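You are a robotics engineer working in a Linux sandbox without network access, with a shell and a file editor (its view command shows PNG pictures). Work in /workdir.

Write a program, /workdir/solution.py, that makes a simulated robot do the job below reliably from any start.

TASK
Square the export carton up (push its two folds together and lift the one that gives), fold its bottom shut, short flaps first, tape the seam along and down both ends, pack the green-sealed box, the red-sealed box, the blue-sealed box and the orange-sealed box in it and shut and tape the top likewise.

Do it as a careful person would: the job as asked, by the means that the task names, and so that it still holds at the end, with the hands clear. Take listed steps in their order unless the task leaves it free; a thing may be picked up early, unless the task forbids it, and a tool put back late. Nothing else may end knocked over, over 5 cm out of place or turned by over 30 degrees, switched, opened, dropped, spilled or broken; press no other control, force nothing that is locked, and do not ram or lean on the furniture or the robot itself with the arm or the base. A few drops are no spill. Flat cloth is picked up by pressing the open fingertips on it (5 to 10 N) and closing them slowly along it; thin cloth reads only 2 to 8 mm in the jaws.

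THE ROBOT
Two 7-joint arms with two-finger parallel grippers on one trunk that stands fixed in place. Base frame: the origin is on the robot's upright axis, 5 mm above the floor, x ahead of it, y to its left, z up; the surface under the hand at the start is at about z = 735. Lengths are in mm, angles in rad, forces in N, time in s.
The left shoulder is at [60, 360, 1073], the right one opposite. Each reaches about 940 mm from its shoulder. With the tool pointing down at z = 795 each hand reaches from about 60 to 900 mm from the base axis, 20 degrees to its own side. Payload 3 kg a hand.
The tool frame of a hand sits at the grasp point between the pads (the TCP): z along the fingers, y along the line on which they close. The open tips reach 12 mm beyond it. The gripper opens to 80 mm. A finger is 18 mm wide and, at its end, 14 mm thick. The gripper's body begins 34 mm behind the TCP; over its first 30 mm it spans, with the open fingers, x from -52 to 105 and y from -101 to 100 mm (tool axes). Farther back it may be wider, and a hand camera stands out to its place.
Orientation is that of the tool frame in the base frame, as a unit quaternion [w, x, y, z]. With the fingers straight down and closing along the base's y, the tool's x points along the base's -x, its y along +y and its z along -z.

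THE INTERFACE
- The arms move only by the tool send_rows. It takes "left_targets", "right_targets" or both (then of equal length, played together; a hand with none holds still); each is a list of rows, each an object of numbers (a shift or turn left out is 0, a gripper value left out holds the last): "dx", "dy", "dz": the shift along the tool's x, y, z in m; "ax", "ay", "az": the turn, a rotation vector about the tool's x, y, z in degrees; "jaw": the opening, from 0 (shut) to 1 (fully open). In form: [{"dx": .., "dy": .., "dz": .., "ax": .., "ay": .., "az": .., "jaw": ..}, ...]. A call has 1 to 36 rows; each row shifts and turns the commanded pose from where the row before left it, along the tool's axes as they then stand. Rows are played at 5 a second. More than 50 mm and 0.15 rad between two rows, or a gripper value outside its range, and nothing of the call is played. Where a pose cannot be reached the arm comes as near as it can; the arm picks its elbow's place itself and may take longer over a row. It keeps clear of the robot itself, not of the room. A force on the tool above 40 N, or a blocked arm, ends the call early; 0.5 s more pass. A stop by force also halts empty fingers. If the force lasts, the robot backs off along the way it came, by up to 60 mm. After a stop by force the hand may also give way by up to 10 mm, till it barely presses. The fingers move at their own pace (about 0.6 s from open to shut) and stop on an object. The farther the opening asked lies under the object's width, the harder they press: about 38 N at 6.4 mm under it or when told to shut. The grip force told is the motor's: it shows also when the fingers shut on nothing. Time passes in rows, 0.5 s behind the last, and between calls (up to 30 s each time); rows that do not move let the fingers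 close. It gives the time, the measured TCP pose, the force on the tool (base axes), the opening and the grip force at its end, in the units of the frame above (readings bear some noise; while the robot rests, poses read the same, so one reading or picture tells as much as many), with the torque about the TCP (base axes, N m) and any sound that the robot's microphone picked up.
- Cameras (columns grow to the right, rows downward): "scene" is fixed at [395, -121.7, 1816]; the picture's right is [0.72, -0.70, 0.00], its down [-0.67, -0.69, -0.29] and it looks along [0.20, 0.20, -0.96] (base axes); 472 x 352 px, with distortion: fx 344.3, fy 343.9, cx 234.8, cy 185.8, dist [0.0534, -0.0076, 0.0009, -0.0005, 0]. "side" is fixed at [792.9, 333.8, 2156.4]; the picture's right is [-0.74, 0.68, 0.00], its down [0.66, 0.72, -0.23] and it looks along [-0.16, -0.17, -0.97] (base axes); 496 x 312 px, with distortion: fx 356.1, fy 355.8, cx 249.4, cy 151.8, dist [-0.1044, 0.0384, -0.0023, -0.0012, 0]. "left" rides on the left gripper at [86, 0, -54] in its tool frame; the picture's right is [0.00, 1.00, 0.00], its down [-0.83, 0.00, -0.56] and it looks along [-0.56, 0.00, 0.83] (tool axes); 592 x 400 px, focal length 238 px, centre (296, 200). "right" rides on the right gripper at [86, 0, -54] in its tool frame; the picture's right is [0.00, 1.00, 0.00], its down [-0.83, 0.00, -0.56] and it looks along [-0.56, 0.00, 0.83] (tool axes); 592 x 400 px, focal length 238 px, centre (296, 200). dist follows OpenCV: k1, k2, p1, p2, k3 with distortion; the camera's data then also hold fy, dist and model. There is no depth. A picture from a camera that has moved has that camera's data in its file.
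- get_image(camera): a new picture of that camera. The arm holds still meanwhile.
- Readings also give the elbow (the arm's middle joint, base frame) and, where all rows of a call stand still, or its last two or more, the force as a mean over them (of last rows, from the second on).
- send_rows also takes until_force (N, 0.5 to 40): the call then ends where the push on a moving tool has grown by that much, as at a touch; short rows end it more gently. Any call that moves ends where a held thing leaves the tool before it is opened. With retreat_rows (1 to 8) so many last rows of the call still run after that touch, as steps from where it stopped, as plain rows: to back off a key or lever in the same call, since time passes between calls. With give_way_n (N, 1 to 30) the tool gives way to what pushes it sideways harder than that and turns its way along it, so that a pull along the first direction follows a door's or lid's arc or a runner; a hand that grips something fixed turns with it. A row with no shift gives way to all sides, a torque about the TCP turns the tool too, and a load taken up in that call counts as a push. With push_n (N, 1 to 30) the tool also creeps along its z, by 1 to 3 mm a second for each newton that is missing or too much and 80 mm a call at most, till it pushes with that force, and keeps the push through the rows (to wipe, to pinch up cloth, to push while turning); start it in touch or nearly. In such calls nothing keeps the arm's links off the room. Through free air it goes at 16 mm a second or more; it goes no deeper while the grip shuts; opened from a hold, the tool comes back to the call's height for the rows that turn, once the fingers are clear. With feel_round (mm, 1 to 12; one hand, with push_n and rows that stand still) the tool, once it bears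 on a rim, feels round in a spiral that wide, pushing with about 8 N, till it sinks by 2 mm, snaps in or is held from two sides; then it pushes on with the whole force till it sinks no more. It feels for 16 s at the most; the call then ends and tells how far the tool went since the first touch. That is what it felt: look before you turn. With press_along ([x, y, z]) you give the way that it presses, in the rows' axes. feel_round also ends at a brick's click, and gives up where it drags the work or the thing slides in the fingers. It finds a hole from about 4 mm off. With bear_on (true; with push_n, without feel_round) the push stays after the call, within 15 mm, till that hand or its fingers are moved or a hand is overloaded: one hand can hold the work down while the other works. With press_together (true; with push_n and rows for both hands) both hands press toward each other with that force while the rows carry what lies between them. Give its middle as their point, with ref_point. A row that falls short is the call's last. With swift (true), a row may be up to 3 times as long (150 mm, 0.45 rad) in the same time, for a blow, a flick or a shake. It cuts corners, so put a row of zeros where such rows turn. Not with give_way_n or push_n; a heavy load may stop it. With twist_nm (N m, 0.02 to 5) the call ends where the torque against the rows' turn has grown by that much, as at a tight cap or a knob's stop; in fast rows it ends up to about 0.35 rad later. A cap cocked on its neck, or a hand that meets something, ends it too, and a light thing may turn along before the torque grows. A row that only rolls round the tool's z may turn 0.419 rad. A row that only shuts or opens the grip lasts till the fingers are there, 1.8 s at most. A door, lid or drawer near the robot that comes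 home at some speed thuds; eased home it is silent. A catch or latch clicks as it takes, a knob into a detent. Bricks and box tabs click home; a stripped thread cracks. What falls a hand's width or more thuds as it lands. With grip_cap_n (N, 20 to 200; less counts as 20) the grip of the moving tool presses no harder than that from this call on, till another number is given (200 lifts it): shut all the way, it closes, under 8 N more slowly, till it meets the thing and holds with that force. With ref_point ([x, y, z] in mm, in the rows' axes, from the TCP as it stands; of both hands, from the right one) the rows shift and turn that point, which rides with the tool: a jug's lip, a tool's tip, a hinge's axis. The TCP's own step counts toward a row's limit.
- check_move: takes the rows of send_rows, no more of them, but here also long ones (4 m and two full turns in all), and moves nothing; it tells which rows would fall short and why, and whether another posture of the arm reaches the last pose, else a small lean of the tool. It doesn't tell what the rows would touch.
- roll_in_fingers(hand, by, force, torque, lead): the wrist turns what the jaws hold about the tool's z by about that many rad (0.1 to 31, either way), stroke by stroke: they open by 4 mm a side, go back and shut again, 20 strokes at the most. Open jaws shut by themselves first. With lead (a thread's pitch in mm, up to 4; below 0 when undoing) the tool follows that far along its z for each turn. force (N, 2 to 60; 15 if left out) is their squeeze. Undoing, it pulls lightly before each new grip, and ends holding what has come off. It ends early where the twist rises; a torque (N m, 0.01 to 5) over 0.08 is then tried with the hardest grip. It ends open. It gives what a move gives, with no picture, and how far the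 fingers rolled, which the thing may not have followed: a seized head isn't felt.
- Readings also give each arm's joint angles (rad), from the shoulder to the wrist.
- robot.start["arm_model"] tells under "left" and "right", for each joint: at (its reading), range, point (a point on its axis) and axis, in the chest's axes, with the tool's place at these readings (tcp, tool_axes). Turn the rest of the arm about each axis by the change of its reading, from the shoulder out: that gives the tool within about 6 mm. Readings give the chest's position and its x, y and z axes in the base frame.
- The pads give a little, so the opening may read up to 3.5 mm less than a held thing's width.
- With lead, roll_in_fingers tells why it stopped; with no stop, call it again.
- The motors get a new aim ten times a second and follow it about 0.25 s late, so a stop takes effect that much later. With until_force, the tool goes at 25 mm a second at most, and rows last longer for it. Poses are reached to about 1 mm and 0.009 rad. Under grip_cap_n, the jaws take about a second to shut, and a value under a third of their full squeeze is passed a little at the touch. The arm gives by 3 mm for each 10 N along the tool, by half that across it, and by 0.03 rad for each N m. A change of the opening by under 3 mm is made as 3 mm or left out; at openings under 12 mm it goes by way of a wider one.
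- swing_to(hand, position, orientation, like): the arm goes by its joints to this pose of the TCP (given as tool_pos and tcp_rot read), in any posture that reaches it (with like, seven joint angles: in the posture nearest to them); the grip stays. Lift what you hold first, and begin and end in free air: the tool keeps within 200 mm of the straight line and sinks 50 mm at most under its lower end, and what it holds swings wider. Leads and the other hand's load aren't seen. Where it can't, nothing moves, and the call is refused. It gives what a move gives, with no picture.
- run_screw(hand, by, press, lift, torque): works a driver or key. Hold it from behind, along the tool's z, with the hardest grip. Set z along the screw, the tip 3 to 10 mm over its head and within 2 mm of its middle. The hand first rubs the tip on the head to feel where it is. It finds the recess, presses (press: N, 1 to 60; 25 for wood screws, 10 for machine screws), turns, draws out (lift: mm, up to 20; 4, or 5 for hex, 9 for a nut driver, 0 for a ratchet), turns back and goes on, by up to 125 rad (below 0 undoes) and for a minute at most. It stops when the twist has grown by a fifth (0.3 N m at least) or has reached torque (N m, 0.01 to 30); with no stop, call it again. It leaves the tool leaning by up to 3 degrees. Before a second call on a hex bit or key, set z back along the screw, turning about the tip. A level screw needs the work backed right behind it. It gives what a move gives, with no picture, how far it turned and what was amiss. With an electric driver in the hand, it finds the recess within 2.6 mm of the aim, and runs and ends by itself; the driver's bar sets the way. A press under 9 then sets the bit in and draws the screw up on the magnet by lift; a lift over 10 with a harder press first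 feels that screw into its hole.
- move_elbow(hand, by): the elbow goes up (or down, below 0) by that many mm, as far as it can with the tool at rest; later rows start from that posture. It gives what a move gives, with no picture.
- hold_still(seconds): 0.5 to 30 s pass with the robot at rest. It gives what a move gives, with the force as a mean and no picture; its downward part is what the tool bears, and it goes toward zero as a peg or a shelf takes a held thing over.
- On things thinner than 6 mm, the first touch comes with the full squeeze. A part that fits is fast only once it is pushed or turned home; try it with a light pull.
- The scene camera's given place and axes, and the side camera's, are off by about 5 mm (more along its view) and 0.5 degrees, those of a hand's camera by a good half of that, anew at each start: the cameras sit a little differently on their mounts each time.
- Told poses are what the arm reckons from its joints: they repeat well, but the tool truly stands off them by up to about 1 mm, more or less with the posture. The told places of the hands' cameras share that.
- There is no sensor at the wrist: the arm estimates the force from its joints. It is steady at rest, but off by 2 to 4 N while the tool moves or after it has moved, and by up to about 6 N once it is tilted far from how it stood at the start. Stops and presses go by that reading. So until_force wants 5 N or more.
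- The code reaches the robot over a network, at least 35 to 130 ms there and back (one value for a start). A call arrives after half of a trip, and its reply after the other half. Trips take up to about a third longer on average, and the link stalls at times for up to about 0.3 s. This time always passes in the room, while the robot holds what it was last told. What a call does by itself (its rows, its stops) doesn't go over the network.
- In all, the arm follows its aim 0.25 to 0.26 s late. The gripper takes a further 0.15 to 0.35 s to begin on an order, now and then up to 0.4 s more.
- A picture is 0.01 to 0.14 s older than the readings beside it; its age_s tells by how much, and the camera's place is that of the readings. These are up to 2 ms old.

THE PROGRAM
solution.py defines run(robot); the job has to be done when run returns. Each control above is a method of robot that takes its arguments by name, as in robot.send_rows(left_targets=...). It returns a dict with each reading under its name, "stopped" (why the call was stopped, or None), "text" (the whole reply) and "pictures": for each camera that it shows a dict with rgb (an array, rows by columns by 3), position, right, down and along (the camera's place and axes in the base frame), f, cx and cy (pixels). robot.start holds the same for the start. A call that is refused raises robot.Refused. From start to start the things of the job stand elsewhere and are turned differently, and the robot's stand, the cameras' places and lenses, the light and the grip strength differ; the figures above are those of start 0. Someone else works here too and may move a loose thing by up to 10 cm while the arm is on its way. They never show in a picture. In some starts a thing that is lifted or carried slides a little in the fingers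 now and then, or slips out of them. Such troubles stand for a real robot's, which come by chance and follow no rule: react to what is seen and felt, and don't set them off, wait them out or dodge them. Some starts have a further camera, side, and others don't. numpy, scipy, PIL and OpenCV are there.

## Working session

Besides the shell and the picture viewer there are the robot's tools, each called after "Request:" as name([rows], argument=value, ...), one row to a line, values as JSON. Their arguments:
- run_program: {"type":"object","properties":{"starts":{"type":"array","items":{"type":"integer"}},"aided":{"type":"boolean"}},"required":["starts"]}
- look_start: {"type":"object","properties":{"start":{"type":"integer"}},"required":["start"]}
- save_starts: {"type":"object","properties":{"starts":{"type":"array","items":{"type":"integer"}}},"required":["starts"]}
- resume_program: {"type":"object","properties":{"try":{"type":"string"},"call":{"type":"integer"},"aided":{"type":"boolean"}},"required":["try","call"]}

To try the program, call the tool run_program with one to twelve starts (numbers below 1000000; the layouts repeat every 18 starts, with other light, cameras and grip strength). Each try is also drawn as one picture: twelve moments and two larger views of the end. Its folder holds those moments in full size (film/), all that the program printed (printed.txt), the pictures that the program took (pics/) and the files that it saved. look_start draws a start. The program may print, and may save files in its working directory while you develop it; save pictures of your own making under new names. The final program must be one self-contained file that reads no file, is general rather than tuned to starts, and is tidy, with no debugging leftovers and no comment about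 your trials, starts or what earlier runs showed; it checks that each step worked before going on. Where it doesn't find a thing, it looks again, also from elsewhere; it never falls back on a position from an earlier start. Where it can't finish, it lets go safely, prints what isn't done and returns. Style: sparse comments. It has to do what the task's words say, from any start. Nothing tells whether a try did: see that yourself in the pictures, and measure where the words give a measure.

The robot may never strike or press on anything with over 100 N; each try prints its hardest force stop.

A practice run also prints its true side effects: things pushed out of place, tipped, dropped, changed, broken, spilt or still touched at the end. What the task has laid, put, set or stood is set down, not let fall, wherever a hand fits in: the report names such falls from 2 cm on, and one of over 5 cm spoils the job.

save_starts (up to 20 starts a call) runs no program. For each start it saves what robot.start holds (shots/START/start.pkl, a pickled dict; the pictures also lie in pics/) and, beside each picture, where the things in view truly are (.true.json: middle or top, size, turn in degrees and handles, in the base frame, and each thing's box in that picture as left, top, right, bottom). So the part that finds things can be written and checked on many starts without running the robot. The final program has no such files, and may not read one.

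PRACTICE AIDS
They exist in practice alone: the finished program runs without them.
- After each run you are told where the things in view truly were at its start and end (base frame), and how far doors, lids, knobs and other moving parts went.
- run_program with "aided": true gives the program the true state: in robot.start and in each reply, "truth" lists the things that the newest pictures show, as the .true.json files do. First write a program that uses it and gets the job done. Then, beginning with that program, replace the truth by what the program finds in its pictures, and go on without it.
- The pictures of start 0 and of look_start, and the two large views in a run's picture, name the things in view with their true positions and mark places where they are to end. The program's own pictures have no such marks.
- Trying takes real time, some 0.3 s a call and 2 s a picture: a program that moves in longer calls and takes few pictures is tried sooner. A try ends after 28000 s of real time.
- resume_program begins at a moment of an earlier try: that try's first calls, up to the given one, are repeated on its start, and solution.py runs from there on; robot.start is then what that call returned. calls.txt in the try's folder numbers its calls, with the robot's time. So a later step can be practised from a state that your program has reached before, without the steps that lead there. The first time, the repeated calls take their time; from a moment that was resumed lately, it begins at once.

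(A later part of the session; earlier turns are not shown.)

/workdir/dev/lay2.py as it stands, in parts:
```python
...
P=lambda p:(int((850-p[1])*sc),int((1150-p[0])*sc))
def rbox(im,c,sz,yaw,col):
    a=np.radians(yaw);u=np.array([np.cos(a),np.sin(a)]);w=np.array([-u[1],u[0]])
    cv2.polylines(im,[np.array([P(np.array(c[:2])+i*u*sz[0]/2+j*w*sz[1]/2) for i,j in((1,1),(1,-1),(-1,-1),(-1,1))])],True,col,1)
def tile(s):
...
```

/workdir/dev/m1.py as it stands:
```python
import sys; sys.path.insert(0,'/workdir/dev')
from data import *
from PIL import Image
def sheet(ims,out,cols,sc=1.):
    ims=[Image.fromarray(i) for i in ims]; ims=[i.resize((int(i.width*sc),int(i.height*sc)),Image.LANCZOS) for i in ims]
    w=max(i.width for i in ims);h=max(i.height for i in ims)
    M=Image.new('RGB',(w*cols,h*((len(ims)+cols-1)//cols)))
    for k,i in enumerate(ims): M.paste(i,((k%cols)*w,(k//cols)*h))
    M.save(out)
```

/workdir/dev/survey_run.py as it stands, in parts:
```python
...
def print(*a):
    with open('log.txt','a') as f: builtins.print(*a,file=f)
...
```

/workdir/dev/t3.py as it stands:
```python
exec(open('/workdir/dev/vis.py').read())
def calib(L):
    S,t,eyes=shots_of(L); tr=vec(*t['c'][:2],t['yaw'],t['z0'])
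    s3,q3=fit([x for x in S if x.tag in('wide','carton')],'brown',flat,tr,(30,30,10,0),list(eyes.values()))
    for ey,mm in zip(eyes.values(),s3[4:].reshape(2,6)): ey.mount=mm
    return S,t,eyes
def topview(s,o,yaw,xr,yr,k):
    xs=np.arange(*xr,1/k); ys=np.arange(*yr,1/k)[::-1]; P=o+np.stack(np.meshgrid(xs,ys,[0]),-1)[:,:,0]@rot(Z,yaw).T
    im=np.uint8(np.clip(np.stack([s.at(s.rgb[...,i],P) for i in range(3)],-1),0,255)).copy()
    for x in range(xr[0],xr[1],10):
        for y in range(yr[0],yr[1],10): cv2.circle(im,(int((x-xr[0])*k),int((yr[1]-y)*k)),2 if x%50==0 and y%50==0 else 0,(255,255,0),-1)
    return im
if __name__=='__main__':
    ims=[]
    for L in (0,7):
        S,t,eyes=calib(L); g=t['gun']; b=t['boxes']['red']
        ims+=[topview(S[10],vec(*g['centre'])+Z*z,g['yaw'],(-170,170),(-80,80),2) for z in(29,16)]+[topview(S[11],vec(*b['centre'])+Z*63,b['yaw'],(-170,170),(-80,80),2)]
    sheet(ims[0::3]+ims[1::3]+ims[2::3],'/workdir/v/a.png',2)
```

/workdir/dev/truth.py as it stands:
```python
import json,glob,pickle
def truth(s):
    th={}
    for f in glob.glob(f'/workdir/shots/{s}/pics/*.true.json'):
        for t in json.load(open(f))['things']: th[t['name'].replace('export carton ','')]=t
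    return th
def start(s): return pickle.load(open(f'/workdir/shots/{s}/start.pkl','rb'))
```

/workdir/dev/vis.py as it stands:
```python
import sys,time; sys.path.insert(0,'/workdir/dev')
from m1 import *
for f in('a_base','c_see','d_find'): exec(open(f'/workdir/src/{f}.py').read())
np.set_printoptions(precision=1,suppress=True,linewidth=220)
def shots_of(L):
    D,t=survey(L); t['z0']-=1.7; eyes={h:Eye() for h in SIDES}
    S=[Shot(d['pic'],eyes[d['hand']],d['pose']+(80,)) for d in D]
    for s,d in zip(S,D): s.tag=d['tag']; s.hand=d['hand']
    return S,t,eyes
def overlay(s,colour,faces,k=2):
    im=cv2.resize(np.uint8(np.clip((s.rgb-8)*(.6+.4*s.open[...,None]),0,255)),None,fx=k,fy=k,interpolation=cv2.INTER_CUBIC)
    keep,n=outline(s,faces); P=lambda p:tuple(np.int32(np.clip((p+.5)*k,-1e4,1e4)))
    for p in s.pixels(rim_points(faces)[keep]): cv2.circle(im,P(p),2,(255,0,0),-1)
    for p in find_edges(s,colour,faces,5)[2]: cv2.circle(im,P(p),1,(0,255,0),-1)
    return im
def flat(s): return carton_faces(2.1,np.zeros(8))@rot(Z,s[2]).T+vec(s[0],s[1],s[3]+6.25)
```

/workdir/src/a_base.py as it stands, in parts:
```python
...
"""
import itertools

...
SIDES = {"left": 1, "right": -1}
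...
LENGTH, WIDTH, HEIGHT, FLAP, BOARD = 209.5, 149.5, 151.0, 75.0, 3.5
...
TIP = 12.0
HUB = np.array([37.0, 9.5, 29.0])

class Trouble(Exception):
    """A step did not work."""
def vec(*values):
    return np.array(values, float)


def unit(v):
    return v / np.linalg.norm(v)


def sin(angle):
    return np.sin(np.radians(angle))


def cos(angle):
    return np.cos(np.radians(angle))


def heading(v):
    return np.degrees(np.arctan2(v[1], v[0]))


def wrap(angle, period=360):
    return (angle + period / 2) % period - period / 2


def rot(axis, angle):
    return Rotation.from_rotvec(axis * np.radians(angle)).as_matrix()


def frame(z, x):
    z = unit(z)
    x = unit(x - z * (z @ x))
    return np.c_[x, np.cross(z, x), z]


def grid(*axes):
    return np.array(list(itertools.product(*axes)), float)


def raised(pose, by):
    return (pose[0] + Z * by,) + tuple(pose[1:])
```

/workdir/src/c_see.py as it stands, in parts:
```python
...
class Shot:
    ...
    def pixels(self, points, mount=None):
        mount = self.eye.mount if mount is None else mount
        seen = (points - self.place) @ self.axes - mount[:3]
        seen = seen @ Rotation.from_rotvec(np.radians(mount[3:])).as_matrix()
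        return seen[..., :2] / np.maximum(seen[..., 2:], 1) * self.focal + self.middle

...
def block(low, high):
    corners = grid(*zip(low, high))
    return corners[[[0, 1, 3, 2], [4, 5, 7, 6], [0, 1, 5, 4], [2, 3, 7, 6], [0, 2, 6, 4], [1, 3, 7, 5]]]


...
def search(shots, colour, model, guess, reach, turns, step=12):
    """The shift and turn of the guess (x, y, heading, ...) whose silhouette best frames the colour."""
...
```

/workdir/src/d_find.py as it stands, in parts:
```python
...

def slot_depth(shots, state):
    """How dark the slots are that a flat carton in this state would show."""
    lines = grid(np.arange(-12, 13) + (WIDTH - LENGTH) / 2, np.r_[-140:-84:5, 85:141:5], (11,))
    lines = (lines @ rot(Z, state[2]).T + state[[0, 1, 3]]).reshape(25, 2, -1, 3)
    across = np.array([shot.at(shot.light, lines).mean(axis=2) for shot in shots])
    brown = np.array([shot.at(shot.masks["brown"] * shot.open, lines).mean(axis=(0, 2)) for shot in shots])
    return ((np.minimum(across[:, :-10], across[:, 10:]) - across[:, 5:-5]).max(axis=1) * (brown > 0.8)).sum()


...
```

```bash
cd /workdir && cat > src/b_move.py <<'E'
# ---------------------------------------------------------------- moving

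class Site:
    """A frame that stands on the table."""

    def __init__(self, x=0.0, y=0.0, turn=0.0, z=0.0):
        self.origin, self.axes = vec(x, y, z), rot(Z, turn)

    def world(self, points):
        return self.origin + points @ self.axes.T

    def local(self, points):
        return (points - self.origin) @ self.axes

    def pose(self, pose):
        return (self.world(pose[0]), self.axes @ pose[1]) + tuple(pose[2:])


class ArmModel:
    def __init__(self, start, hand):
        model, chest = start["arm_model"][hand], vec(*start["chest position"])
        self.rest, self.limits = vec(*model["at"]), np.array(model["range"]).T
        self.points, self.axes = np.array(model["point"]) + chest, np.array([unit(vec(*a)) for a in model["axis"]])
        self.tool, self.tool_axes = vec(*model["tcp"]) + chest, np.array(model["tool_axes"]).T

    def forward(self, joints):
        turn, shift, points, axes = np.eye(3), np.zeros(3), [], []
        steps = Rotation.from_rotvec(self.axes * (joints - self.rest)[:, None]).as_matrix()
        for point, axis, step in zip(self.points, self.axes, steps):
            points.append(turn @ point + shift)
            axes.append(turn @ axis)
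            shift, turn = shift + turn @ (point - step @ point), turn @ step
        return turn @ self.tool + shift, turn @ self.tool_axes, np.array(points), np.array(axes)

    def posture(self, pose):
        """Elbow-up joint angles for the pose, and the degrees left to the nearest limit (below 0: no reach)."""
        bearing = heading(pose[0] - 200 * pose[1][:, 2] - self.points[0])
        joints = np.radians(vec(-bearing, 0, 0, 115, 0, 60, 0))
        level = self.forward(joints)[1].T @ pose[1]
        joints[6] = -np.arctan2(level[1, 0] - level[0, 1], level[0, 0] + level[1, 1])
        for _ in range(25):
            tool, turn, points, axes = self.forward(joints)
            miss = np.r_[(pose[0] - tool) / 300, Rotation.from_matrix(pose[1] @ turn.T).as_rotvec()]
            slopes = np.r_[np.cross(axes, tool - points).T / 300, axes.T] * vec(1, 1, 0, 1, 1, 1, 1)
            step = slopes.T @ np.linalg.solve(slopes @ slopes.T + 1e-3 * np.eye(6), miss)
            joints += step / max(1, abs(step).max() / 0.4)
            if abs(miss).max() < 1e-3:
                break
        middle = self.limits[:, 6].mean()
        joints[6] = middle + wrap(joints[6] - middle, 2 * np.pi)
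        spare = np.degrees(np.r_[joints - self.limits[0], self.limits[1] - joints, joints[3] - 0.6].min())
        return joints, spare if abs(miss).max() < 0.005 else -20 - 100 * abs(miss).max()


class Slipped(Trouble):
    """A held thing left the fingers."""


class Hands:
    def __init__(self, robot):
        self.robot, self.reply = robot, robot.start
        self.models = {hand: ArmModel(robot.start, hand) for hand in SIDES}
        self.aim = {hand: self.pose(hand) for hand in SIDES}
        self.loaded = set()
        self.heard = ""

    def read(self, hand, name):
        return np.array(self.reply[f"{hand}_{name}"], float)

    def pose(self, hand):
        return self.read(hand, "tool_pos"), Rotation.from_quat(np.roll(self.read(hand, "tcp_rot"), -1)).as_matrix()

    def jaw(self, hand):
        return float(self.read(hand, "gripper_width"))

    def wait(self, seconds):
        self.reply = self.robot.hold_still(seconds=seconds)

    def paths(self, ways, step, turn):
        """Cut the hands' waypoints into equally many short steps; rolls go the way the wrist allows."""
        paths = {hand: [self.aim[hand]] for hand in ways}
        wrists = {hand: self.read(hand, "joint angles")[6] - self.models[hand].limits[:, 6].mean() for hand in ways}
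        for i in range(max(map(len, ways.values()))):
            legs, count = {}, 1
            for hand, way in ways.items():
                start, goal = paths[hand][-1], way[min(i, len(way) - 1)]
                change = start[1].T @ goal[1]
                lean = np.cross(Z, change[:, 2])
                lean *= np.arctan2(np.linalg.norm(lean), change[2, 2]) / (np.linalg.norm(lean) + 1e-12)
                roll = (Rotation.from_rotvec(-lean) * Rotation.from_matrix(change)).as_rotvec()[2]
                if abs(roll) > 0.6 and abs(wrists[hand] - roll) > np.pi:
                    roll -= 2 * np.pi * np.sign(roll)
                wrists[hand] -= roll
                legs[hand] = start, goal, lean, roll
                count = max(count, np.linalg.norm(goal[0] - start[0]) / step,
                            np.degrees(np.linalg.norm(lean + roll * Z)) / turn)
            for hand, (start, goal, lean, roll) in legs.items():
                for part in np.linspace(0, 1, int(np.ceil(count - 1e-6)) + 1)[1:]:
                    change = Rotation.from_rotvec(lean * part) * Rotation.from_rotvec(Z * roll * part)
                    paths[hand].append((start[0] + (goal[0] - start[0]) * part, start[1] @ change.as_matrix()) + goal[2:])
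        return {hand: path[1:] for hand, path in paths.items()}

    def rows(self, hand, path):
        rows = []
        for before, pose in zip([self.aim[hand]] + path, path):
            shift = (pose[0] - before[0]) @ before[1] / 1000
            turn = np.degrees(Rotation.from_matrix(before[1].T @ pose[1]).as_rotvec())
            values = np.r_[shift, turn, np.clip(pose[2:], 0, 80) / 80].tolist()
            rows.append(dict(zip(("dx", "dy", "dz", "ax", "ay", "az", "jaw"), values)))
        return rows

    def move(self, site=Site(), left=None, right=None, step=35, turn=7, **options):
        """Go through poses given in the site's frame. Tells whether an awaited touch ended the move."""
        ways = {hand: [site.pose(pose) for pose in (way if isinstance(way, list) else [way])]
                for hand, way in zip(SIDES, (left, right)) if way is not None}
        paths = self.paths(ways, step, turn)
        done, total = 0, max(map(len, paths.values()))
        while done < total:
            parts = {hand: path[done:done + 36] for hand, path in paths.items()}
            targets = {f"{hand}_targets": self.rows(hand, part) for hand, part in parts.items()}
            self.reply = self.robot.send_rows(**targets, **options)
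            self.heard += self.reply["text"].partition("heard:")[2].split("\n")[0]
            stop = self.reply["stopped"]
            self.aim.update({hand: self.pose(hand) if stop else part[-1][:2] for hand, part in parts.items()})
            if not stop:
                self.check_arrival(paths)
                done += 36
            elif "left the tool" in stop:
                if any(f"({hand} hand)" in stop for hand in self.loaded):
                    raise Slipped(stop)
                done += int(re.search(r"\d+", stop).group())
            elif "until_force" in options and "as was asked" in stop:
                return True
            else:
                self.aim = {hand: self.pose(hand) for hand in SIDES}
                raise Trouble(stop)
        return False

    def check_arrival(self, hands):
        for hand in hands:
            give = 8 + 0.6 * np.linalg.norm(self.read(hand, "force"))
            if np.linalg.norm(self.pose(hand)[0] - self.aim[hand][0]) > give:
                raise Trouble(f"the {hand} hand fell short of its pose")

    def swing(self, hand, pose):
        """Go by the joints, into the elbow-up posture."""
        self.reply = self.robot.swing_to(hand=hand, position=pose[0].tolist(),
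                                         orientation=np.roll(Rotation.from_matrix(pose[1]).as_quat(), 1).tolist(),
                                         like=self.models[hand].posture(pose)[0].tolist())
        self.aim[hand] = self.pose(hand) if self.reply["stopped"] else pose[:2]
        if self.reply["stopped"]:
            raise Trouble(self.reply["stopped"])

    def travel(self, site, height, **goals):
        """Rise to a height over the table, go across and come down to the goals."""
        def lifted(pose):
            return raised(pose[:2], max(0, site.origin[2] + height - pose[0][2]))

        goals = {hand: site.pose(goal) for hand, goal in goals.items()}
        self.move(**{hand: [lifted(self.aim[hand]), lifted(goal) + goal[2:], goal] for hand, goal in goals.items()})

    def grip(self, hand, force):
        self.move(**{hand: self.aim[hand] + (0,)}, grip_cap_n=force)
        self.loaded.add(hand)
        return self.jaw(hand)

    def release(self, hand, jaw):
        self.loaded.discard(hand)
        self.move(**{hand: [self.aim[hand] + (jaw,)] * 4})


def both(pose_for):
    return {hand: pose_for(side) for hand, side in SIDES.items()}


E
sed -i 's/^import itertools/import itertools\nimport re/' src/a_base.py
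cat > src/e_poses.py <<'E'
# ---------------------------------------------------------------- hand poses, each in its thing's frame

def leaning(out, lean):
    """Fingers down, with the wrist leant and the camera turned towards out."""
    return frame(-Z * cos(lean) - out * sin(lean), out)


def viewing(target, out, lean, distance):
    turn = leaning(out, lean)
    return target - turn @ (CAMERA + distance * CAMERA_VIEW), turn, 80


def slope(angle):
    return vec(cos(angle), 0, sin(angle))


def pusher(fold, lean):
    """Both open fingers against the fold that stays on the table."""
    turn = leaning(X, -lean)
    return fold + 16 * sin(lean) * Z - turn @ vec(9, 0, TIP), turn, 80


def lifter(point, lean, jaw):
    """Jaws astride the fold that rises, the outer fingertip at the point."""
    turn = frame(-slope(90 - lean), -Y)
    return point - turn @ vec(0, -jaw / 2, TIP), turn, jaw


def astride(fold, corner, rise, lean, jaw):
    """One fingertip on each of the two walls that meet in the fold; the long one rises by rise."""
    short, long = -slope(corner + rise), -slope(rise)
    short_face, long_face = BOARD * slope(corner + rise - 90), BOARD * slope(rise + 90)
    depth = np.linalg.lstsq(np.c_[short, -long], jaw * slope(-lean) - short_face + long_face, rcond=None)[0][0]
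    return lifter(fold + depth * short + short_face, lean, jaw)


def tipping(edge, angle):
    """Pinching the upper flap of a sleeve that lies along y and is tipped up about its far lower edge."""
    turn = rot(-X, angle)
    return edge + turn @ vec(0, -276, LENGTH + 1.5 * BOARD), turn @ frame(Y, X)


def station(out, rim):
    return out * 150 + (rim + 160) * Z, leaning(out, 12), 80


def on_flap(hinge, out, fold, radius, lean, inside=False, back=0):
    turn = leaning(out, lean)
    face, up = out * cos(fold) + Z * sin(fold), Z * cos(fold) - out * sin(fold)
    if not inside and fold < -lean:
        return hinge + FLAP * up + BOARD * face + turn @ vec(9 + back, 0, FLAP - radius - TIP), turn, 60
    face, back = (-face, back) if inside else (face, back + BOARD)
    return hinge + radius * up + back * face + turn @ vec(9 * np.sign(face @ turn[:, 0]), 0, -TIP), turn, 60


def in_long_flap(rim, side, fold, back=0):
    return on_flap(vec(0, side * WIDTH / 2, rim), side * Y, fold, 62, np.interp(fold, (-40, 0), (20, 14)), True, back)


def on_long_flap(rim, side, fold, back=0):
    radius = np.interp(fold, (-50, 0, 30, 90), (62, 52, 54, 42))
    lean = np.interp(fold, (-15, 0, 40, 90), (0, 5, 18, 25))
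    return on_flap(vec(-20 * side, side * WIDTH / 2, rim), side * Y, fold, radius, lean, back=back)


def on_short_flap(rim, side, fold, back=0):
    radius, lean = np.interp(fold, (50, 135, 165), (60, 40, 32)), np.interp(fold, (90, 150), (22, 12))
    return on_flap(vec(-side * LENGTH / 2, 0, rim - BOARD), -side * X, fold, radius, lean, back=back)


def holding_down(point, bearing, lean):
    turn = leaning(rot(Z, bearing) @ X, lean)
    return point - turn @ vec(9, 0, TIP), turn, 80


def squeezing(side, middle, roll, gap):
    """The left hand lies level and rolls the carton; the right one is its pivot."""
    wall = WIDTH / 2 + BOARD + gap
    if side < 0:
        turn = leaning(-Y, 45)
        return middle - wall * Y - turn @ vec(-9, 0, TIP), turn, 0
    camera, dip = rot(Y, roll) @ -Z, -6 * cos(roll)
    turn = frame(-Y * cos(dip) - camera * sin(dip), camera)
    return middle + (wall + abs(9 * sin(dip))) * Y - turn @ (TIP * Z), turn, 60


def on_gun():
    return GUN_GRIP, leaning(X, -16)


def rolling(roller, steep):
    """Holding the gun upright over the seam, its roller at the given point and its handle rising by steep."""
    gun = frame(Y, -slope(steep))
    return roller + gun @ (GUN_GRIP - GUN_ROLLER), gun @ on_gun()[1]


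E
python3 - <<'E'
s=open('/workdir/src/a_base.py').read()
s=s.replace("HUB = np.array([37.0, 9.5, 29.0])","""CAMERA, CAMERA_VIEW = np.array([86.0, 0.0, -54.0]), np.array([-0.56, 0.0, 0.83])
RIM_OVER, RIM_UPRIGHT = FLAP + HEIGHT, HEIGHT + 1.2
GUN_HUB, GUN_GRIP, GUN_ROLLER = np.array([[37.0, 9.8, 53.4], [-40.0, -17.5, 29.0], [141.5, -50.5, 29.0]])""")
open('/workdir/src/a_base.py','w').write(s)
s=open('/workdir/src/d_find.py').read()
a=s.index('    ring ='); b=s.index('def slot_depth')
s=s[:a]+"""    ring = np.array([GUN_HUB + 35.7 * vec(cos(a), sin(a), 0) for a in range(0, 360, 30)])
    hub = [ring[[i, i + 1, 10 - i, 11 - i]] for i in range(5)]
    return np.concatenate([hub] + [block((x, -26.5, 14), (x + 31, -8.7, 44)) for x in np.arange(-149.5, -30, 31)])


"""+s[b:]
open('/workdir/src/d_find.py','w').write(s)
E
cat > dev/k1.py <<'E'
import sys,time; sys.path.insert(0,'/workdir/dev')
from truth import start
for f in('a_base','b_move','e_poses'): exec(open(f'/workdir/src/{f}.py').read())
np.set_printoptions(precision=0,suppress=True,linewidth=220)
M={h:ArmModel(start(5),h) for h in SIDES}
def keyposes():
    K=[]
    for rim,n in((RIM_OVER,'b'),(RIM_UPRIGHT,'t')):
        for h,k in SIDES.items():
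            K+=[(n+'stv',h,station(k*Y,rim))]+[(n+f'in{a}',h,in_long_flap(rim,k,a)) for a in(0,-90)]+[(n+f'lo{a}',h,on_long_flap(rim,k,a)) for a in(-55,90)]+[(n+f'sh{a}',h,on_short_flap(rim,k,a,15*(a==0))) for a in((0,90,150) if n=='b' else (0,100))]+[(n+'shup',h,raised(on_short_flap(rim,k,0,15),50))]
        K+=[(n+'H1','right',holding_down(vec(55,0,rim),-45,30)),(n+'H2','right',holding_down(vec(0,-62,rim),-90,45))]+[(n+f'g{x},{z}','left',rolling(vec(x,0,rim+z),b)) for x,z,b in((-160,30,90),(-130,-70,92),(-104,7,92),(100,7,42),(115,-68,42),(150,-55,60))]
    for h,k in SIDES.items(): K+=[(f'flip{r},{z}',h,squeezing(k,vec(x,0,z),r,g)) for x,z,r,g in((0,280,0,50),(0,128,0,0),(30,300,0,0),(30,300,90,0),(30,300,180,0),(0,101,180,15),(0,300,180,50))]
    return K
if __name__=='__main__':
  K=keyposes()
  for c in((490,105),(490,190),(550,105),(550,190),(450,150),(520,260)):
    for yaw in(-25,-35,-45):
        s=Site(*c,yaw,740); r=[(M[h].posture(s.pose(p)),n,h) for n,h,p in K]; r.sort(key=lambda v:v[0][1])
        print(c,yaw,*[f'{h[0]}:{n}={q[1]:.0f}' for q,n,h in r[:9]])
  s=Site(490,105,-25,740)
  for n,h,p in K:
    q,e=M[h].posture(s.pose(p))
    if e<20 or 'flip' in n: print(n,h,np.degrees(q),round(e))
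E
python3 dev/k1.py
```

```text
(490, 105) -25 l:tsh0=-0 l:tshup=2 l:bsh0=4 l:bshup=9 l:tg115,-68=12 l:bg115,-68=13 l:tsh100=15 l:bsh90=15 l:bsh150=15
(490, 105) -35 l:bg115,-68=-24 l:tg115,-68=-23 l:bg100,7=-10 l:tsh0=-0 l:tg100,7=1 l:tshup=2 l:bsh0=4 r:flip180,101=5 r:flip0,128=8
(490, 105) -45 r:bH2=-48 l:tg115,-68=-31 l:bg115,-68=-30 l:bg100,7=-28 r:tH2=-27 l:tg100,7=-26 r:flip0,128=-23 r:flip180,101=-22 l:bg150,-55=-22
(490, 190) -25 r:bshup=-8 l:tsh0=-7 l:tshup=-4 l:bsh0=-1 l:bshup=4 l:tsh100=8 l:bsh90=9 l:bsh150=9 r:bsh0=13
(490, 190) -35 r:flip180,101=-5 l:tsh0=-5 r:flip0,128=-2 l:tshup=-2 l:bsh0=0 l:tg115,-68=3 l:bg115,-68=4 l:bshup=6 l:bsh150=10
(490, 190) -45 r:tH2=-60 r:flip0,128=-45 r:flip180,101=-40 l:bg115,-68=-25 l:tg115,-68=-23 l:bg100,7=-21 l:tg100,7=-2 l:tsh0=-0 l:tshup=2
(550, 105) -25 l:tg115,-68=-35 l:bg115,-68=-34 l:bg100,7=-31 l:tg100,7=-30 l:bg150,-55=-26 l:tg150,-55=-25 r:bshup=-23 r:bsh0=6 l:tsh0=9
(550, 105) -35 l:tg115,-68=-43 l:bg100,7=-43 l:bg115,-68=-41 l:tg100,7=-38 l:bg150,-55=-33 l:tg150,-55=-33 r:flip180,101=-5 l:tsh0=9 r:flip0,280=11
(550, 105) -45 l:bg115,-68=-46 l:tg115,-68=-45 l:bg100,7=-43 l:tg100,7=-42 l:tg150,-55=-38 l:bg150,-55=-36 r:flip0,300=-16 r:flip90,300=-16 r:flip180,300=-16
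(550, 190) -25 r:bshup=-32 l:tg115,-68=-32 l:bg115,-68=-31 r:bsh0=-29 r:tshup=-28 l:bg100,7=-28 r:tsh0=-27 l:tg100,7=-27 l:bg150,-55=-22
(550, 190) -35 l:tg115,-68=-38 l:bg115,-68=-37 l:bg100,7=-36 l:tg100,7=-33 l:bg150,-55=-29 l:tg150,-55=-28 r:bshup=-24 r:bsh0=-7 r:tshup=2
(550, 190) -45 l:tg115,-68=-46 l:bg115,-68=-41 l:tg100,7=-40 l:bg100,7=-38 r:flip0,128=-37 l:bg150,-55=-33 l:tg150,-55=-33 r:flip180,101=-31 r:tH2=-24
(450, 150) -25 l:tsh0=-10 l:tshup=-7 l:bsh0=-4 l:bshup=2 l:tsh100=5 l:bsh90=5 l:bsh150=5 l:tg-130,-70=12 l:tg-160,30=13
(450, 150) -35 l:tsh0=-10 r:flip180,101=-9 r:flip0,128=-8 l:tshup=-6 l:bsh0=-4 r:tH2=-4 l:bshup=2 l:bsh90=6 l:bsh150=6
(450, 150) -45 r:tH2=-50 r:flip0,128=-41 r:flip180,101=-37 l:tsh0=-7 l:tshup=-4 l:bsh0=-1 l:bshup=4 l:bsh150=7 l:bsh90=7
(520, 260) -25 r:bshup=-36 r:bsh0=-34 r:tshup=-33 r:tsh0=-31 r:bsh90=-23 l:bg115,-68=-10 l:tg115,-68=-10 r:tsh100=-7 r:bsh150=-6
(520, 260) -35 r:bshup=-29 l:tg115,-68=-27 l:bg115,-68=-27 r:bsh0=-25 l:bg100,7=-23 r:tshup=-23 l:tg100,7=-22 r:tsh0=-21 r:flip180,101=-5
(520, 260) -45 r:flip0,128=-68 r:flip180,101=-58 l:bg115,-68=-31 l:tg115,-68=-30 l:bg100,7=-29 r:flip0,300=-27 r:flip90,300=-27 r:flip180,300=-27 l:tg100,7=-27
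bsh0 left [ 33. -41.   0. 170.  -6.  30.  13.] 4
bsh90 left [ 31. -15.   0. 159.  -8.  15.  13.] 15
bsh150 left [ 32. -13.   0. 159.  -4.  23.  10.] 15
bshup left [ 34. -46.   0. 165.  -5.  40.  12.] 9
bg-130,-70 left [  -1.  -22.    0.  154.   61.   97. -140.] 20
bg100,7 left [ 11.  51.   0.  54.  72. 111. -62.] 19
bg115,-68 left [ 12.  60.   0.  48.  71. 110. -65.] 13
tsh0 left [ 31. -28.   0. 174. -12.  12.  17.] 0
tsh100 left [ 27.  -1.   0. 159. -24.   2.  26.] 15
tshup left [ 33. -37.   0. 172.  -7.  24.  14.] 2
tg-160,30 left [  -4.  -28.    0.  156.   59.  101. -135.] 18
tg-130,-70 left [   0.  -11.    0.  156.   61.   90. -151.] 18
tg115,-68 left [ 12.  66.   0.  46.  70. 108. -69.] 12
flip0,280 left [  -8.   24.    0.  112.   61.  108. -142.] 62
flip0,128 left [  -2.   39.    0.  113.   63.   97. -155.] 54
flip0,300 left [  -2.   22.    0.  112.   66.  105. -139.] 62
flip90,300 left [ -3.  24.   0. 112.  69. 109. -50.] 62
flip180,300 left [ -2.  22.   0. 112.  66. 105.  41.] 62
flip180,101 left [ -4.  43.   0. 109.  61.  97.  24.] 56
flip180,300 left [ -8.  22.   0. 112.  61. 109.  40.] 62
flip0,280 right [  47.  -12.    0.  148.   88.   13. -101.] 26
flip0,128 right [  46.   16.    0.  132.  131.   18. -146.] 33
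flip0,300 right [ 45.  -5.   0. 139.  77.  15. -92.] 35
flip90,300 right [ 45.  -5.   0. 139.  77.  15. -92.] 35
flip180,300 right [ 45.  -5.   0. 139.  77.  15. -92.] 35
flip180,101 right [  44.   19.    0.  133.  136.   21. -152.] 28
flip180,300 right [ 47. -15.   0. 149.  80.  13. -93.] 25
```

```bash
cd /workdir && sed -i 's/np.interp(fold, (90, 150), (22, 12))/np.interp(fold, (20, 100, 150), (6, 22, 12))/' src/e_poses.py && cat > src/f_room.py <<'E'
# ---------------------------------------------------------------- choosing places to work

HAND_BALLS = np.r_[grid((0,), (-45, 45), (-5,), (15,)), grid((0,), (-75, -38, 0, 38, 75), (-60, -78), (27,)),
                   [[-38, 0, -55, 20], [88, 0, -60, 21], [0, 0, -135, 48], [0, 0, -215, 70]]]
GUN_PARTS = ((-154, -30, 0), (-20, -5, 46)), ((-25, -46, 0), (92, 65, 58)), ((80, -63, 0), (154, 10, 58))
STAND_PART = (-97, -120, 0), (97, 120, BOX_TOP)


def hand_balls(poses):
    return np.concatenate([np.c_[pose[0] + HAND_BALLS[:, :3] @ pose[1].T, HAND_BALLS[:, 3]] for pose in poses])


def slab_balls(half_length, half_width, height):
    return grid(np.linspace(-half_length, half_length, 9), np.linspace(-half_width, half_width, 9), (height,), (0,))


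class Room:
    """The table's front edge, the wall at its left and what stands on it."""

    def __init__(self, shots, table, carton, gun, stand):
        self.table = table
        self.blocks = [(gun, *part) for part in GUN_PARTS] + [(stand, *STAND_PART)]
        self.corner = vec(150, -600)
        cells = grid(np.arange(150, 1150, 10), np.arange(-600, 1000, 10), (table,)).reshape(100, 160, 3)
        known = [carton] + [site.world(block(vec(*low) - 15, vec(*high) + 15)) for site, low, high in self.blocks]
        bare, other = np.zeros((2, 100, 160), bool)
        for shot in shots:
            view = shot.open.copy()
            for faces in known:
                cv2.fillConvexPoly(view, cv2.convexHull(np.int32(shot.pixels(faces.reshape(-1, 3)))), 0)
            seen, warm = shot.at(view, cells) > 0.99, shot.at(cv2.blur(shot.warm, (5, 5)), cells)
            bare |= seen & (warm < -0.19)
            other |= seen & (warm > -0.1)
        pieces = ndimage.label(ndimage.binary_opening(bare, iterations=2))[0]
        top = cells[pieces == np.bincount(pieces[pieces > 0]).argmax()]
        self.front, self.wall = self.border(top, 180), self.border(top, 90)
        other &= ~bare & (self.within(self.front, cells) > 40) & (self.within(self.wall, cells) > 40)
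        self.others = ndimage.distance_transform_edt(~ndimage.binary_opening(other, iterations=2)) * 10

    @staticmethod
    def border(points, bearing):
        normals = np.array([rot(Z, bearing + turn) @ X for turn in range(-15, 16)])
        normal = normals[((points - vec(550, 150, 0)) @ normals.T).max(axis=0).argmin()]
        return normal, (points @ normal).max()

    @staticmethod
    def within(border, points):
        return border[1] - points @ border[0]

    def clearance(self, balls, places):
        """The least gap round balls (x, y, z, radius) that are set down at each place (x, y, heading)."""
        turns = Rotation.from_rotvec(np.radians(places[:, 2:]) * Z).as_matrix()
        points = balls[:, :3] @ turns.transpose(0, 2, 1) + (places * FLAT + self.table * Z)[:, None]
        cell = np.clip(np.int32(np.round((points[..., :2] - self.corner) / 10)), 0, np.array(self.others.shape) - 1)
        gaps = [self.within(self.wall, points) + 10, self.others[cell[..., 0], cell[..., 1]] + 0.25 * balls[:, 2]]
        for site, low, high in self.blocks:
            outside = np.maximum(low - site.local(points), site.local(points) - high)
            gaps.append(np.linalg.norm(np.maximum(outside, 0), axis=-1)
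                        + np.minimum(outside[..., :2].max(axis=-1), 0) * (outside[..., 2] <= 0))
        return (np.min(gaps, axis=0) - balls[:, 3]).min(axis=1)


def best_place(room, models, places, balls, poses, worth):
    """The place that leaves most room round the hands and at the joints' limits."""
    balls = np.r_[balls, hand_balls(poses["left"] + poses["right"])]
    worth = worth - 30 * np.exp(-room.clearance(balls, places) / 12)
    best, best_worth = places[0], -np.inf
    for i in np.argsort(-worth)[:120]:
        if worth[i] <= best_worth:
            break
        site = Site(*places[i], room.table)
        spare = min(models[hand].posture(site.pose(pose))[1] for hand in SIDES for pose in poses[hand])
        if worth[i] - 30 * np.exp(-spare / 5) > best_worth:
            best, best_worth = places[i], worth[i] - 30 * np.exp(-spare / 5)
    return best


def opening_place(room, models, flat):
    places = grid(np.arange(440, 660, 20), np.arange(0, 300, 20), np.arange(-140, -99, 10))
    places = places[room.within(room.front, places * FLAT) > 140]
    half = (LENGTH + WIDTH) / 2
    poses = {"left": [pusher(-half * X, 5), pusher(-100 * X, 40), pusher(-100 * X + 100 * Z, 20)],
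             "right": [lifter(vec(half + 10, 0, 8), 12, 60), lifter(vec(half, 0, 14), 25, 56),
                       lifter(vec(half, 0, 280), 34, 28)]}
    change = wrap(places - flat[:3], vec(1e4, 1e4, 360)) * vec(1, 1, 4)
    return best_place(room, models, places, slab_balls(half, 151, 8), poses, -np.linalg.norm(change, axis=1) / 100)


def squaring_place(room, models, work):
    places = grid(np.arange(380, 560, 15), np.arange(0, 260, 15), (work[2] - 150,))
    places = places[room.within(room.front, places * FLAT) > 50]
    poses = {"left": [tipping(vec(-75, 149 - back, 0), 0) for back in (0, 50)],
             "right": [lifter(vec(15, 0, 350), 0, 30), lifter(vec(15, 0, 145), 0, 30)]}
    balls = np.r_[slab_balls(170, 155, 60), slab_balls(160, 155, 10)]
    return best_place(room, models, places, balls, poses, -np.linalg.norm((places - work + 60 * X)[:, :2], axis=1) / 100)


def work_place(room, models):
    places = grid(np.arange(450, 561, 15), np.arange(40, 261, 20), np.arange(-36, -19, 4))
    places = places[room.within(room.front, places * FLAT) > 135]
    poses = both(lambda side: [squeezing(side, 128 * Z, 0, 20), squeezing(side, 101 * Z, 180, 20),
                               raised(on_short_flap(RIM_OVER, side, 0, 15), 45),
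                               on_short_flap(RIM_UPRIGHT, side, 0, 15), in_long_flap(RIM_UPRIGHT, side, -90)])
    poses["left"] += [rolling(vec(115, 0, rim - 68), 42) for rim in (RIM_OVER, RIM_UPRIGHT)]
    poses["left"].append(Site(turn=-150).pose(tipping(-106 * Y, 36)))
    poses["right"].append(holding_down(vec(0, -62, RIM_OVER), -90, 45))
    return best_place(room, models, places, slab_balls(110, 80, 10), poses, 0)


E
cat > dev/t6.py <<'E'
__name__='x'; exec(open('/workdir/dev/t3.py').read())
from truth import start
for f in('b_move','e_poses','f_room'): exec(open(f'/workdir/src/{f}.py').read())
import lay2
np.set_printoptions(precision=0)
M={h:ArmModel(start(5),h) for h in SIDES}
_bp=best_place
def best_place(room,models,places,balls,poses,worth):
    t0=time.time(); b=_bp(room,models,places,balls,poses,worth); s=Site(*b,room.table)
    sp=[(round(models[h].posture(s.pose(p))[1]),h[0],i) for h in SIDES for i,p in enumerate(poses[h])]
    cl=[(round(room.clearance(hand_balls([p]),b[None])[0]),h[0],i) for h in SIDES for i,p in enumerate(poses[h])]+[(round(room.clearance(balls,b[None])[0]),'c',0)]
    print(' |',b,*min(cl),'q',*min(sp),f'{time.time()-t0:.0f}s',end=''); return b
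ims=[]
for L in range(18):
    S,t,eyes=calib(L); z0=t['z0']; tr=vec(*t['c'][:2],t['yaw'],z0); g=t['gun'] or dict(centre=[790,560],yaw=10)
    room=Room(S[:2],z0,flat(tr),Site(*g['centre'][:2],g['yaw'],z0),Site(*t['stand']['centre'][:2],t['stand']['yaw'],z0))
    print(L,end=''); o=opening_place(room,M,tr); w=work_place(room,M); q=squaring_place(room,M,w); print()
    im=lay2.tile(L)[0]
    lay2.rbox(im,o,(359,301),o[2],(255,255,0)); lay2.rbox(im,w,(216,156),w[2],(255,0,0)); lay2.rbox(im,q,(330,301),q[2],(0,255,255))
    for i,j in zip(*np.nonzero(room.others==0)): cv2.circle(im,lay2.P((150+10*i,-600+10*j)),0,(255,0,0))
    for n,d in(room.front,room.wall): cv2.line(im,lay2.P(n*d+np.cross(Z,n)*1500),lay2.P(n*d-np.cross(Z,n)*1500),(0,0,0))
    ims.append(im)
sheet(ims,'/workdir/v/a.png',4)
E
python3 dev/t6.py
```

```text
0 | [ 520.  180. -110.] 38 c 0 q 34 r 2 0s | [465.  80. -24.] 36 l 1 q 9 l 3 1s | [ 545.   90. -174.] 12 c 0 q -8 r 0 1s
1 | [ 440.  280. -110.] 72 c 0 q 29 l 2 0s | [450.  40. -20.] 25 c 0 q 13 l 3 2s | [ 440.    0. -170.] 7 c 0 q -4 r 0 1s
2 | [ 460.  200. -120.] 45 c 0 q 23 r 2 0s | [465. 120. -24.] 9 r 1 q 5 l 3 0s | [ 545.   90. -174.] 3 c 0 q -8 r 0 1s
3 | [ 500.  160. -120.] 42 c 0 q 24 r 2 0s | [450.  40. -24.] 46 r 1 q 12 l 3 1s | [ 545.  105. -174.] -6 c 0 q -9 r 0 1s
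4 | [ 600.   80. -140.] 30 c 0 q 23 r 2 1s | [450.  40. -28.] 15 l 1 q 11 l 3 0s | [ 545.   15. -178.] -7 c 0 q -7 r 0 1s
5 | [ 560.  180. -110.] 42 c 0 q 40 r 2 0s | [450.  40. -28.] 45 c 0 q 11 l 3 2s | [ 380.  180. -178.] 27 l 1 q -4 r 0 1s
6 | [ 520.    0. -140.] -312 l 1 q -9 r 1 0s | [510.  40. -20.] -537 l 7 q -22 l 6 0s | [ 425.    0. -170.] -523 l 1 q -6 r 0 0s
7 | [ 520.   80. -130.] 23 c 0 q 14 r 2 0s | [450.  40. -32.] 7 l 1 q 11 l 3 0s | [ 380.   90. -182.] 15 l 1 q -4 r 0 1s
8 | [ 600.  220. -110.] 44 c 0 q 45 r 1 0s | [465.  40. -20.] 53 c 0 q 15 l 3 3s | [ 545.  120. -170.] 5 c 0 q -6 r 0 1s
9 | [ 480.  200. -120.] 76 l 1 q 26 r 2 0s | [465.  40. -20.] 46 l 6 q 15 l 3 1s | [ 545.   90. -170.] 25 c 0 q -4 r 0 1s
10 | [ 620.  120. -140.] 57 c 0 q 26 r 2 0s | [525. 160. -20.] 6 l 7 q -2 l 6 3s | [ 545.   75. -170.] 19 c 0 q -3 r 0 0s
11 | [ 500.  280. -100.] 53 c 0 q 35 l 2 0s | [480. 160. -32.] 27 l 6 q 5 l 3 2s | [ 380.  210. -182.] 38 l 1 q 2 r 0 0s
12 | [ 540.  180. -130.] 64 c 0 q 28 r 2 0s | [450.  40. -36.] -19 l 7 q 1 l 6 1s | [ 380.   15. -186.] 0 l 1 q -5 r 0 0s
13 | [ 500.  220. -120.] 14 l 0 q 31 r 2 0s | [495. 180. -28.] 22 r 1 q 5 l 3 2s | [ 395.  195. -178.] 14 l 1 q -4 r 0 0s
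14 | [ 540.  120. -130.] 60 c 0 q 21 r 2 1s | [480.  40. -20.] 34 l 1 q 17 l 3 1s | [ 545.   60. -170.] 20 c 0 q -2 r 0 1s
15 | [ 460.  160. -110.] 57 l 0 q 23 r 2 0s | [450.  40. -32.] 13 r 1 q 12 l 3 1s | [ 380.  105. -182.] 24 l 1 q -4 r 0 1s
16 | [ 500.  160. -130.] 50 l 0 q 21 r 1 0s | [450.  40. -28.] 29 l 6 q 12 l 3 1s | [ 380.  165. -178.] 10 l 1 q -4 r 0 1s
17 | [ 560.  140. -130.] 60 l 0 q 26 r 2 0s | [480.  60. -20.] 21 r 1 q 14 l 3 0s | [ 545.   30. -170.] 26 c 0 q 0 r 0 0s
```

View /workdir/v/a.png

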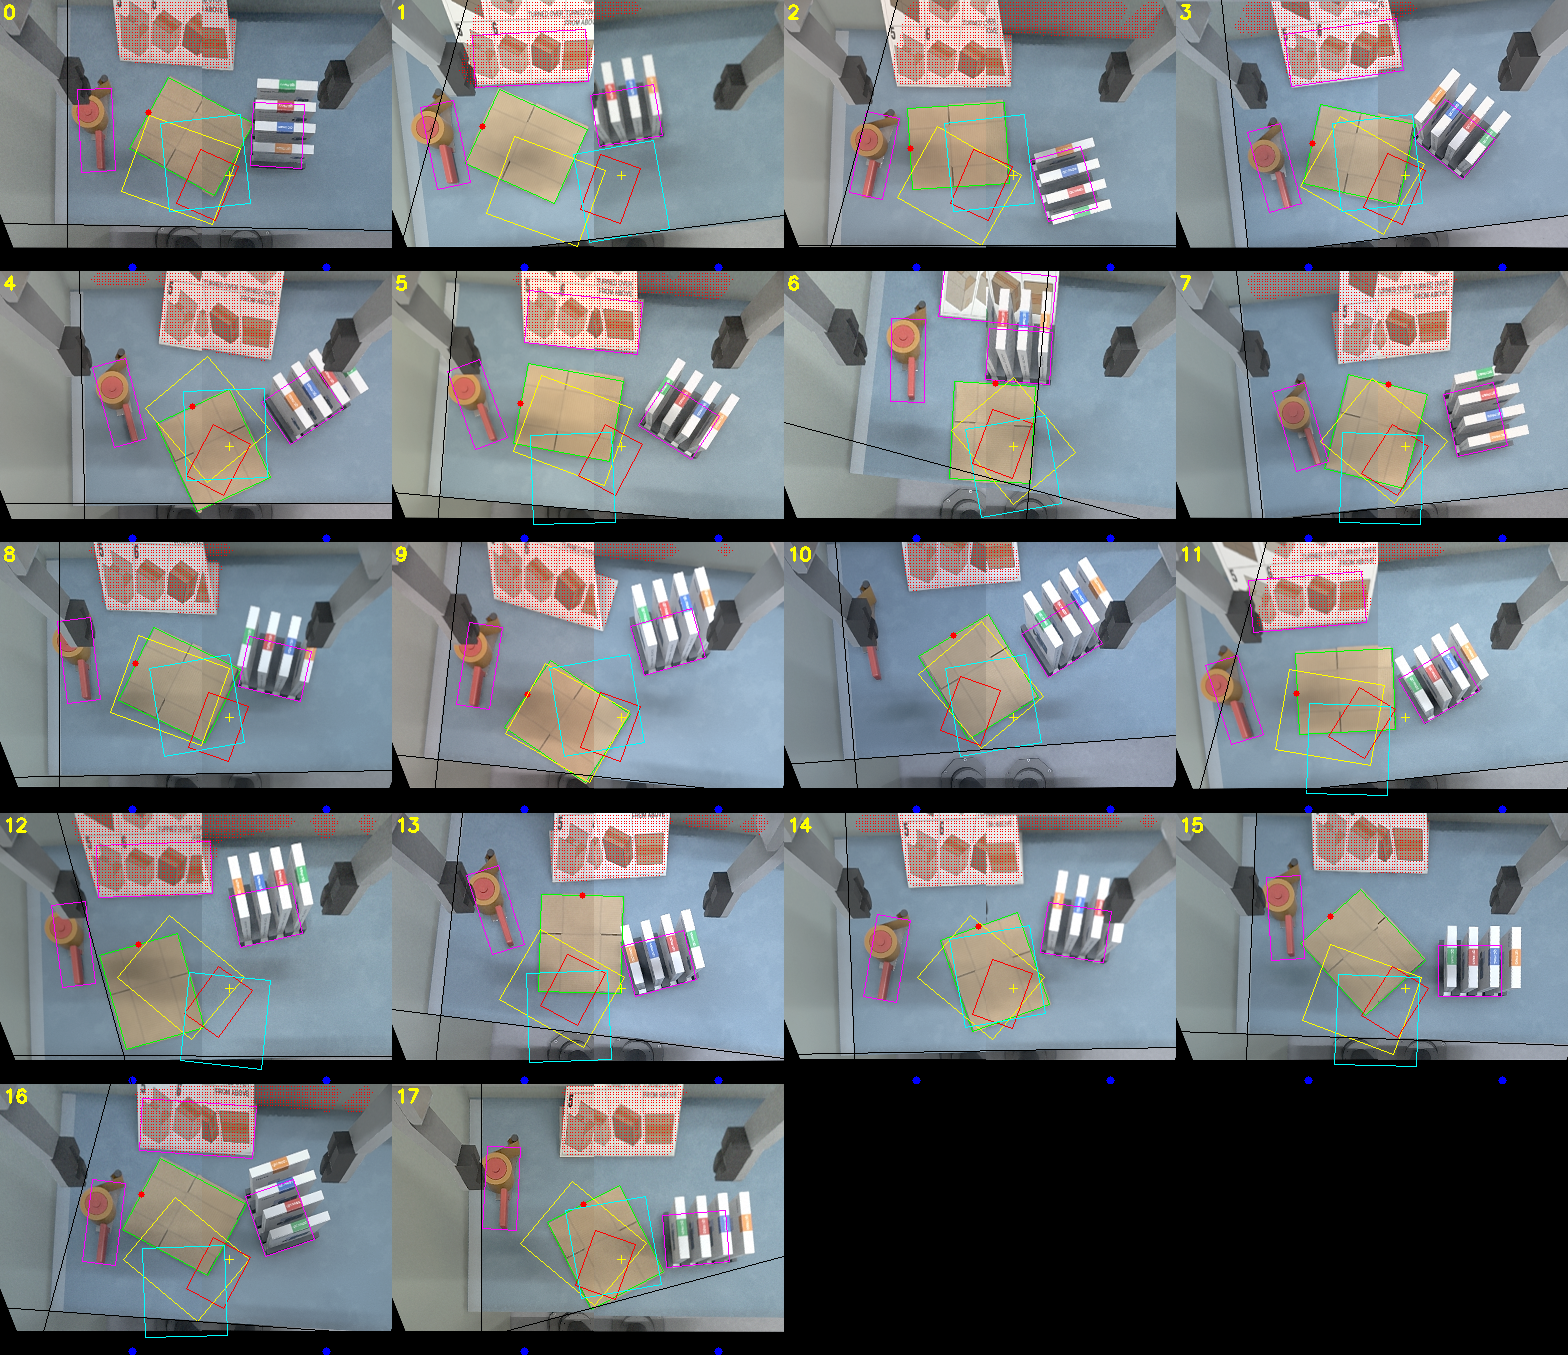

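```bash
cd /workdir && python3 - <<'E'
s=open('src/f_room.py').read()
a=s.index("        pieces = "); b=s.index("        other &= ")
s=s[:a]+"""        bare = ndimage.binary_opening(bare, iterations=2)
        pieces = ndimage.label(bare | ~other)[0]
        top = cells[bare & (pieces == np.bincount(pieces[bare]).argmax())]
        sides = min((rot(Z, turn)[:, :2] * vec(-1, 1) for turn in range(-15, 16)),
                    key=lambda normals: ((top - vec(650, 100, 0)) @ normals).max(axis=0).sum())
        self.front, self.wall = ((normal, (top @ normal).max()) for normal in sides.T)
"""+s[b:]
a=s.index("    @staticmethod\n    def border"); b=s.index("    @staticmethod\n    def within")
s=s[:a]+s[b:]
open('src/f_room.py','w').write(s)
E
sed -i 's/Room(S\[:2\]/Room(S[:2]+S[5:7]+S[8:]/' dev/t6.py
python3 - <<'E'
__name__='x'; exec(open('/workdir/dev/k1.py').read())
for z in(145,250,350,400):
  for c in((450,100),(450,180)):
    q,e=M['right'].posture(Site(*c,-175,740).pose(lifter(vec(15,0,z),0,30))); print(z,c,np.degrees(q),e)
print(np.degrees(M['right'].limits))
E
```

```text
145 (450, 100) [ 50.  22.   0. 116.  -0.  42. 135.] -15.700146634346144
145 (450, 180) [  54.   32.    0.  100.   -0.   48. -221.] -11.84516778974735
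250 (450, 100) [ 50.  13.   0. 112.  -0.  55. 135.] -15.700420177922313
250 (450, 180) [  54.   24.    0.   96.   -0.   60. -221.] -11.844961677379473
350 (450, 100) [ 50.   8.   0. 103.  -0.  68. 135.] -15.700561581846674
350 (450, 180) [  54.   20.    0.   87.   -0.   73. -221.] -11.844820492983612
400 (450, 100) [ 50.   7.   0.  97.  -0.  75. 135.] -15.70061223979631
400 (450, 180) [  54.   20.    0.   80.   -0.   80. -221.] -11.844760887101732
[[-164.  -99. -164.    6. -164.  -33. -209.]
 [ 164.   99.  164.  174.  164.  179.  119.]]
```

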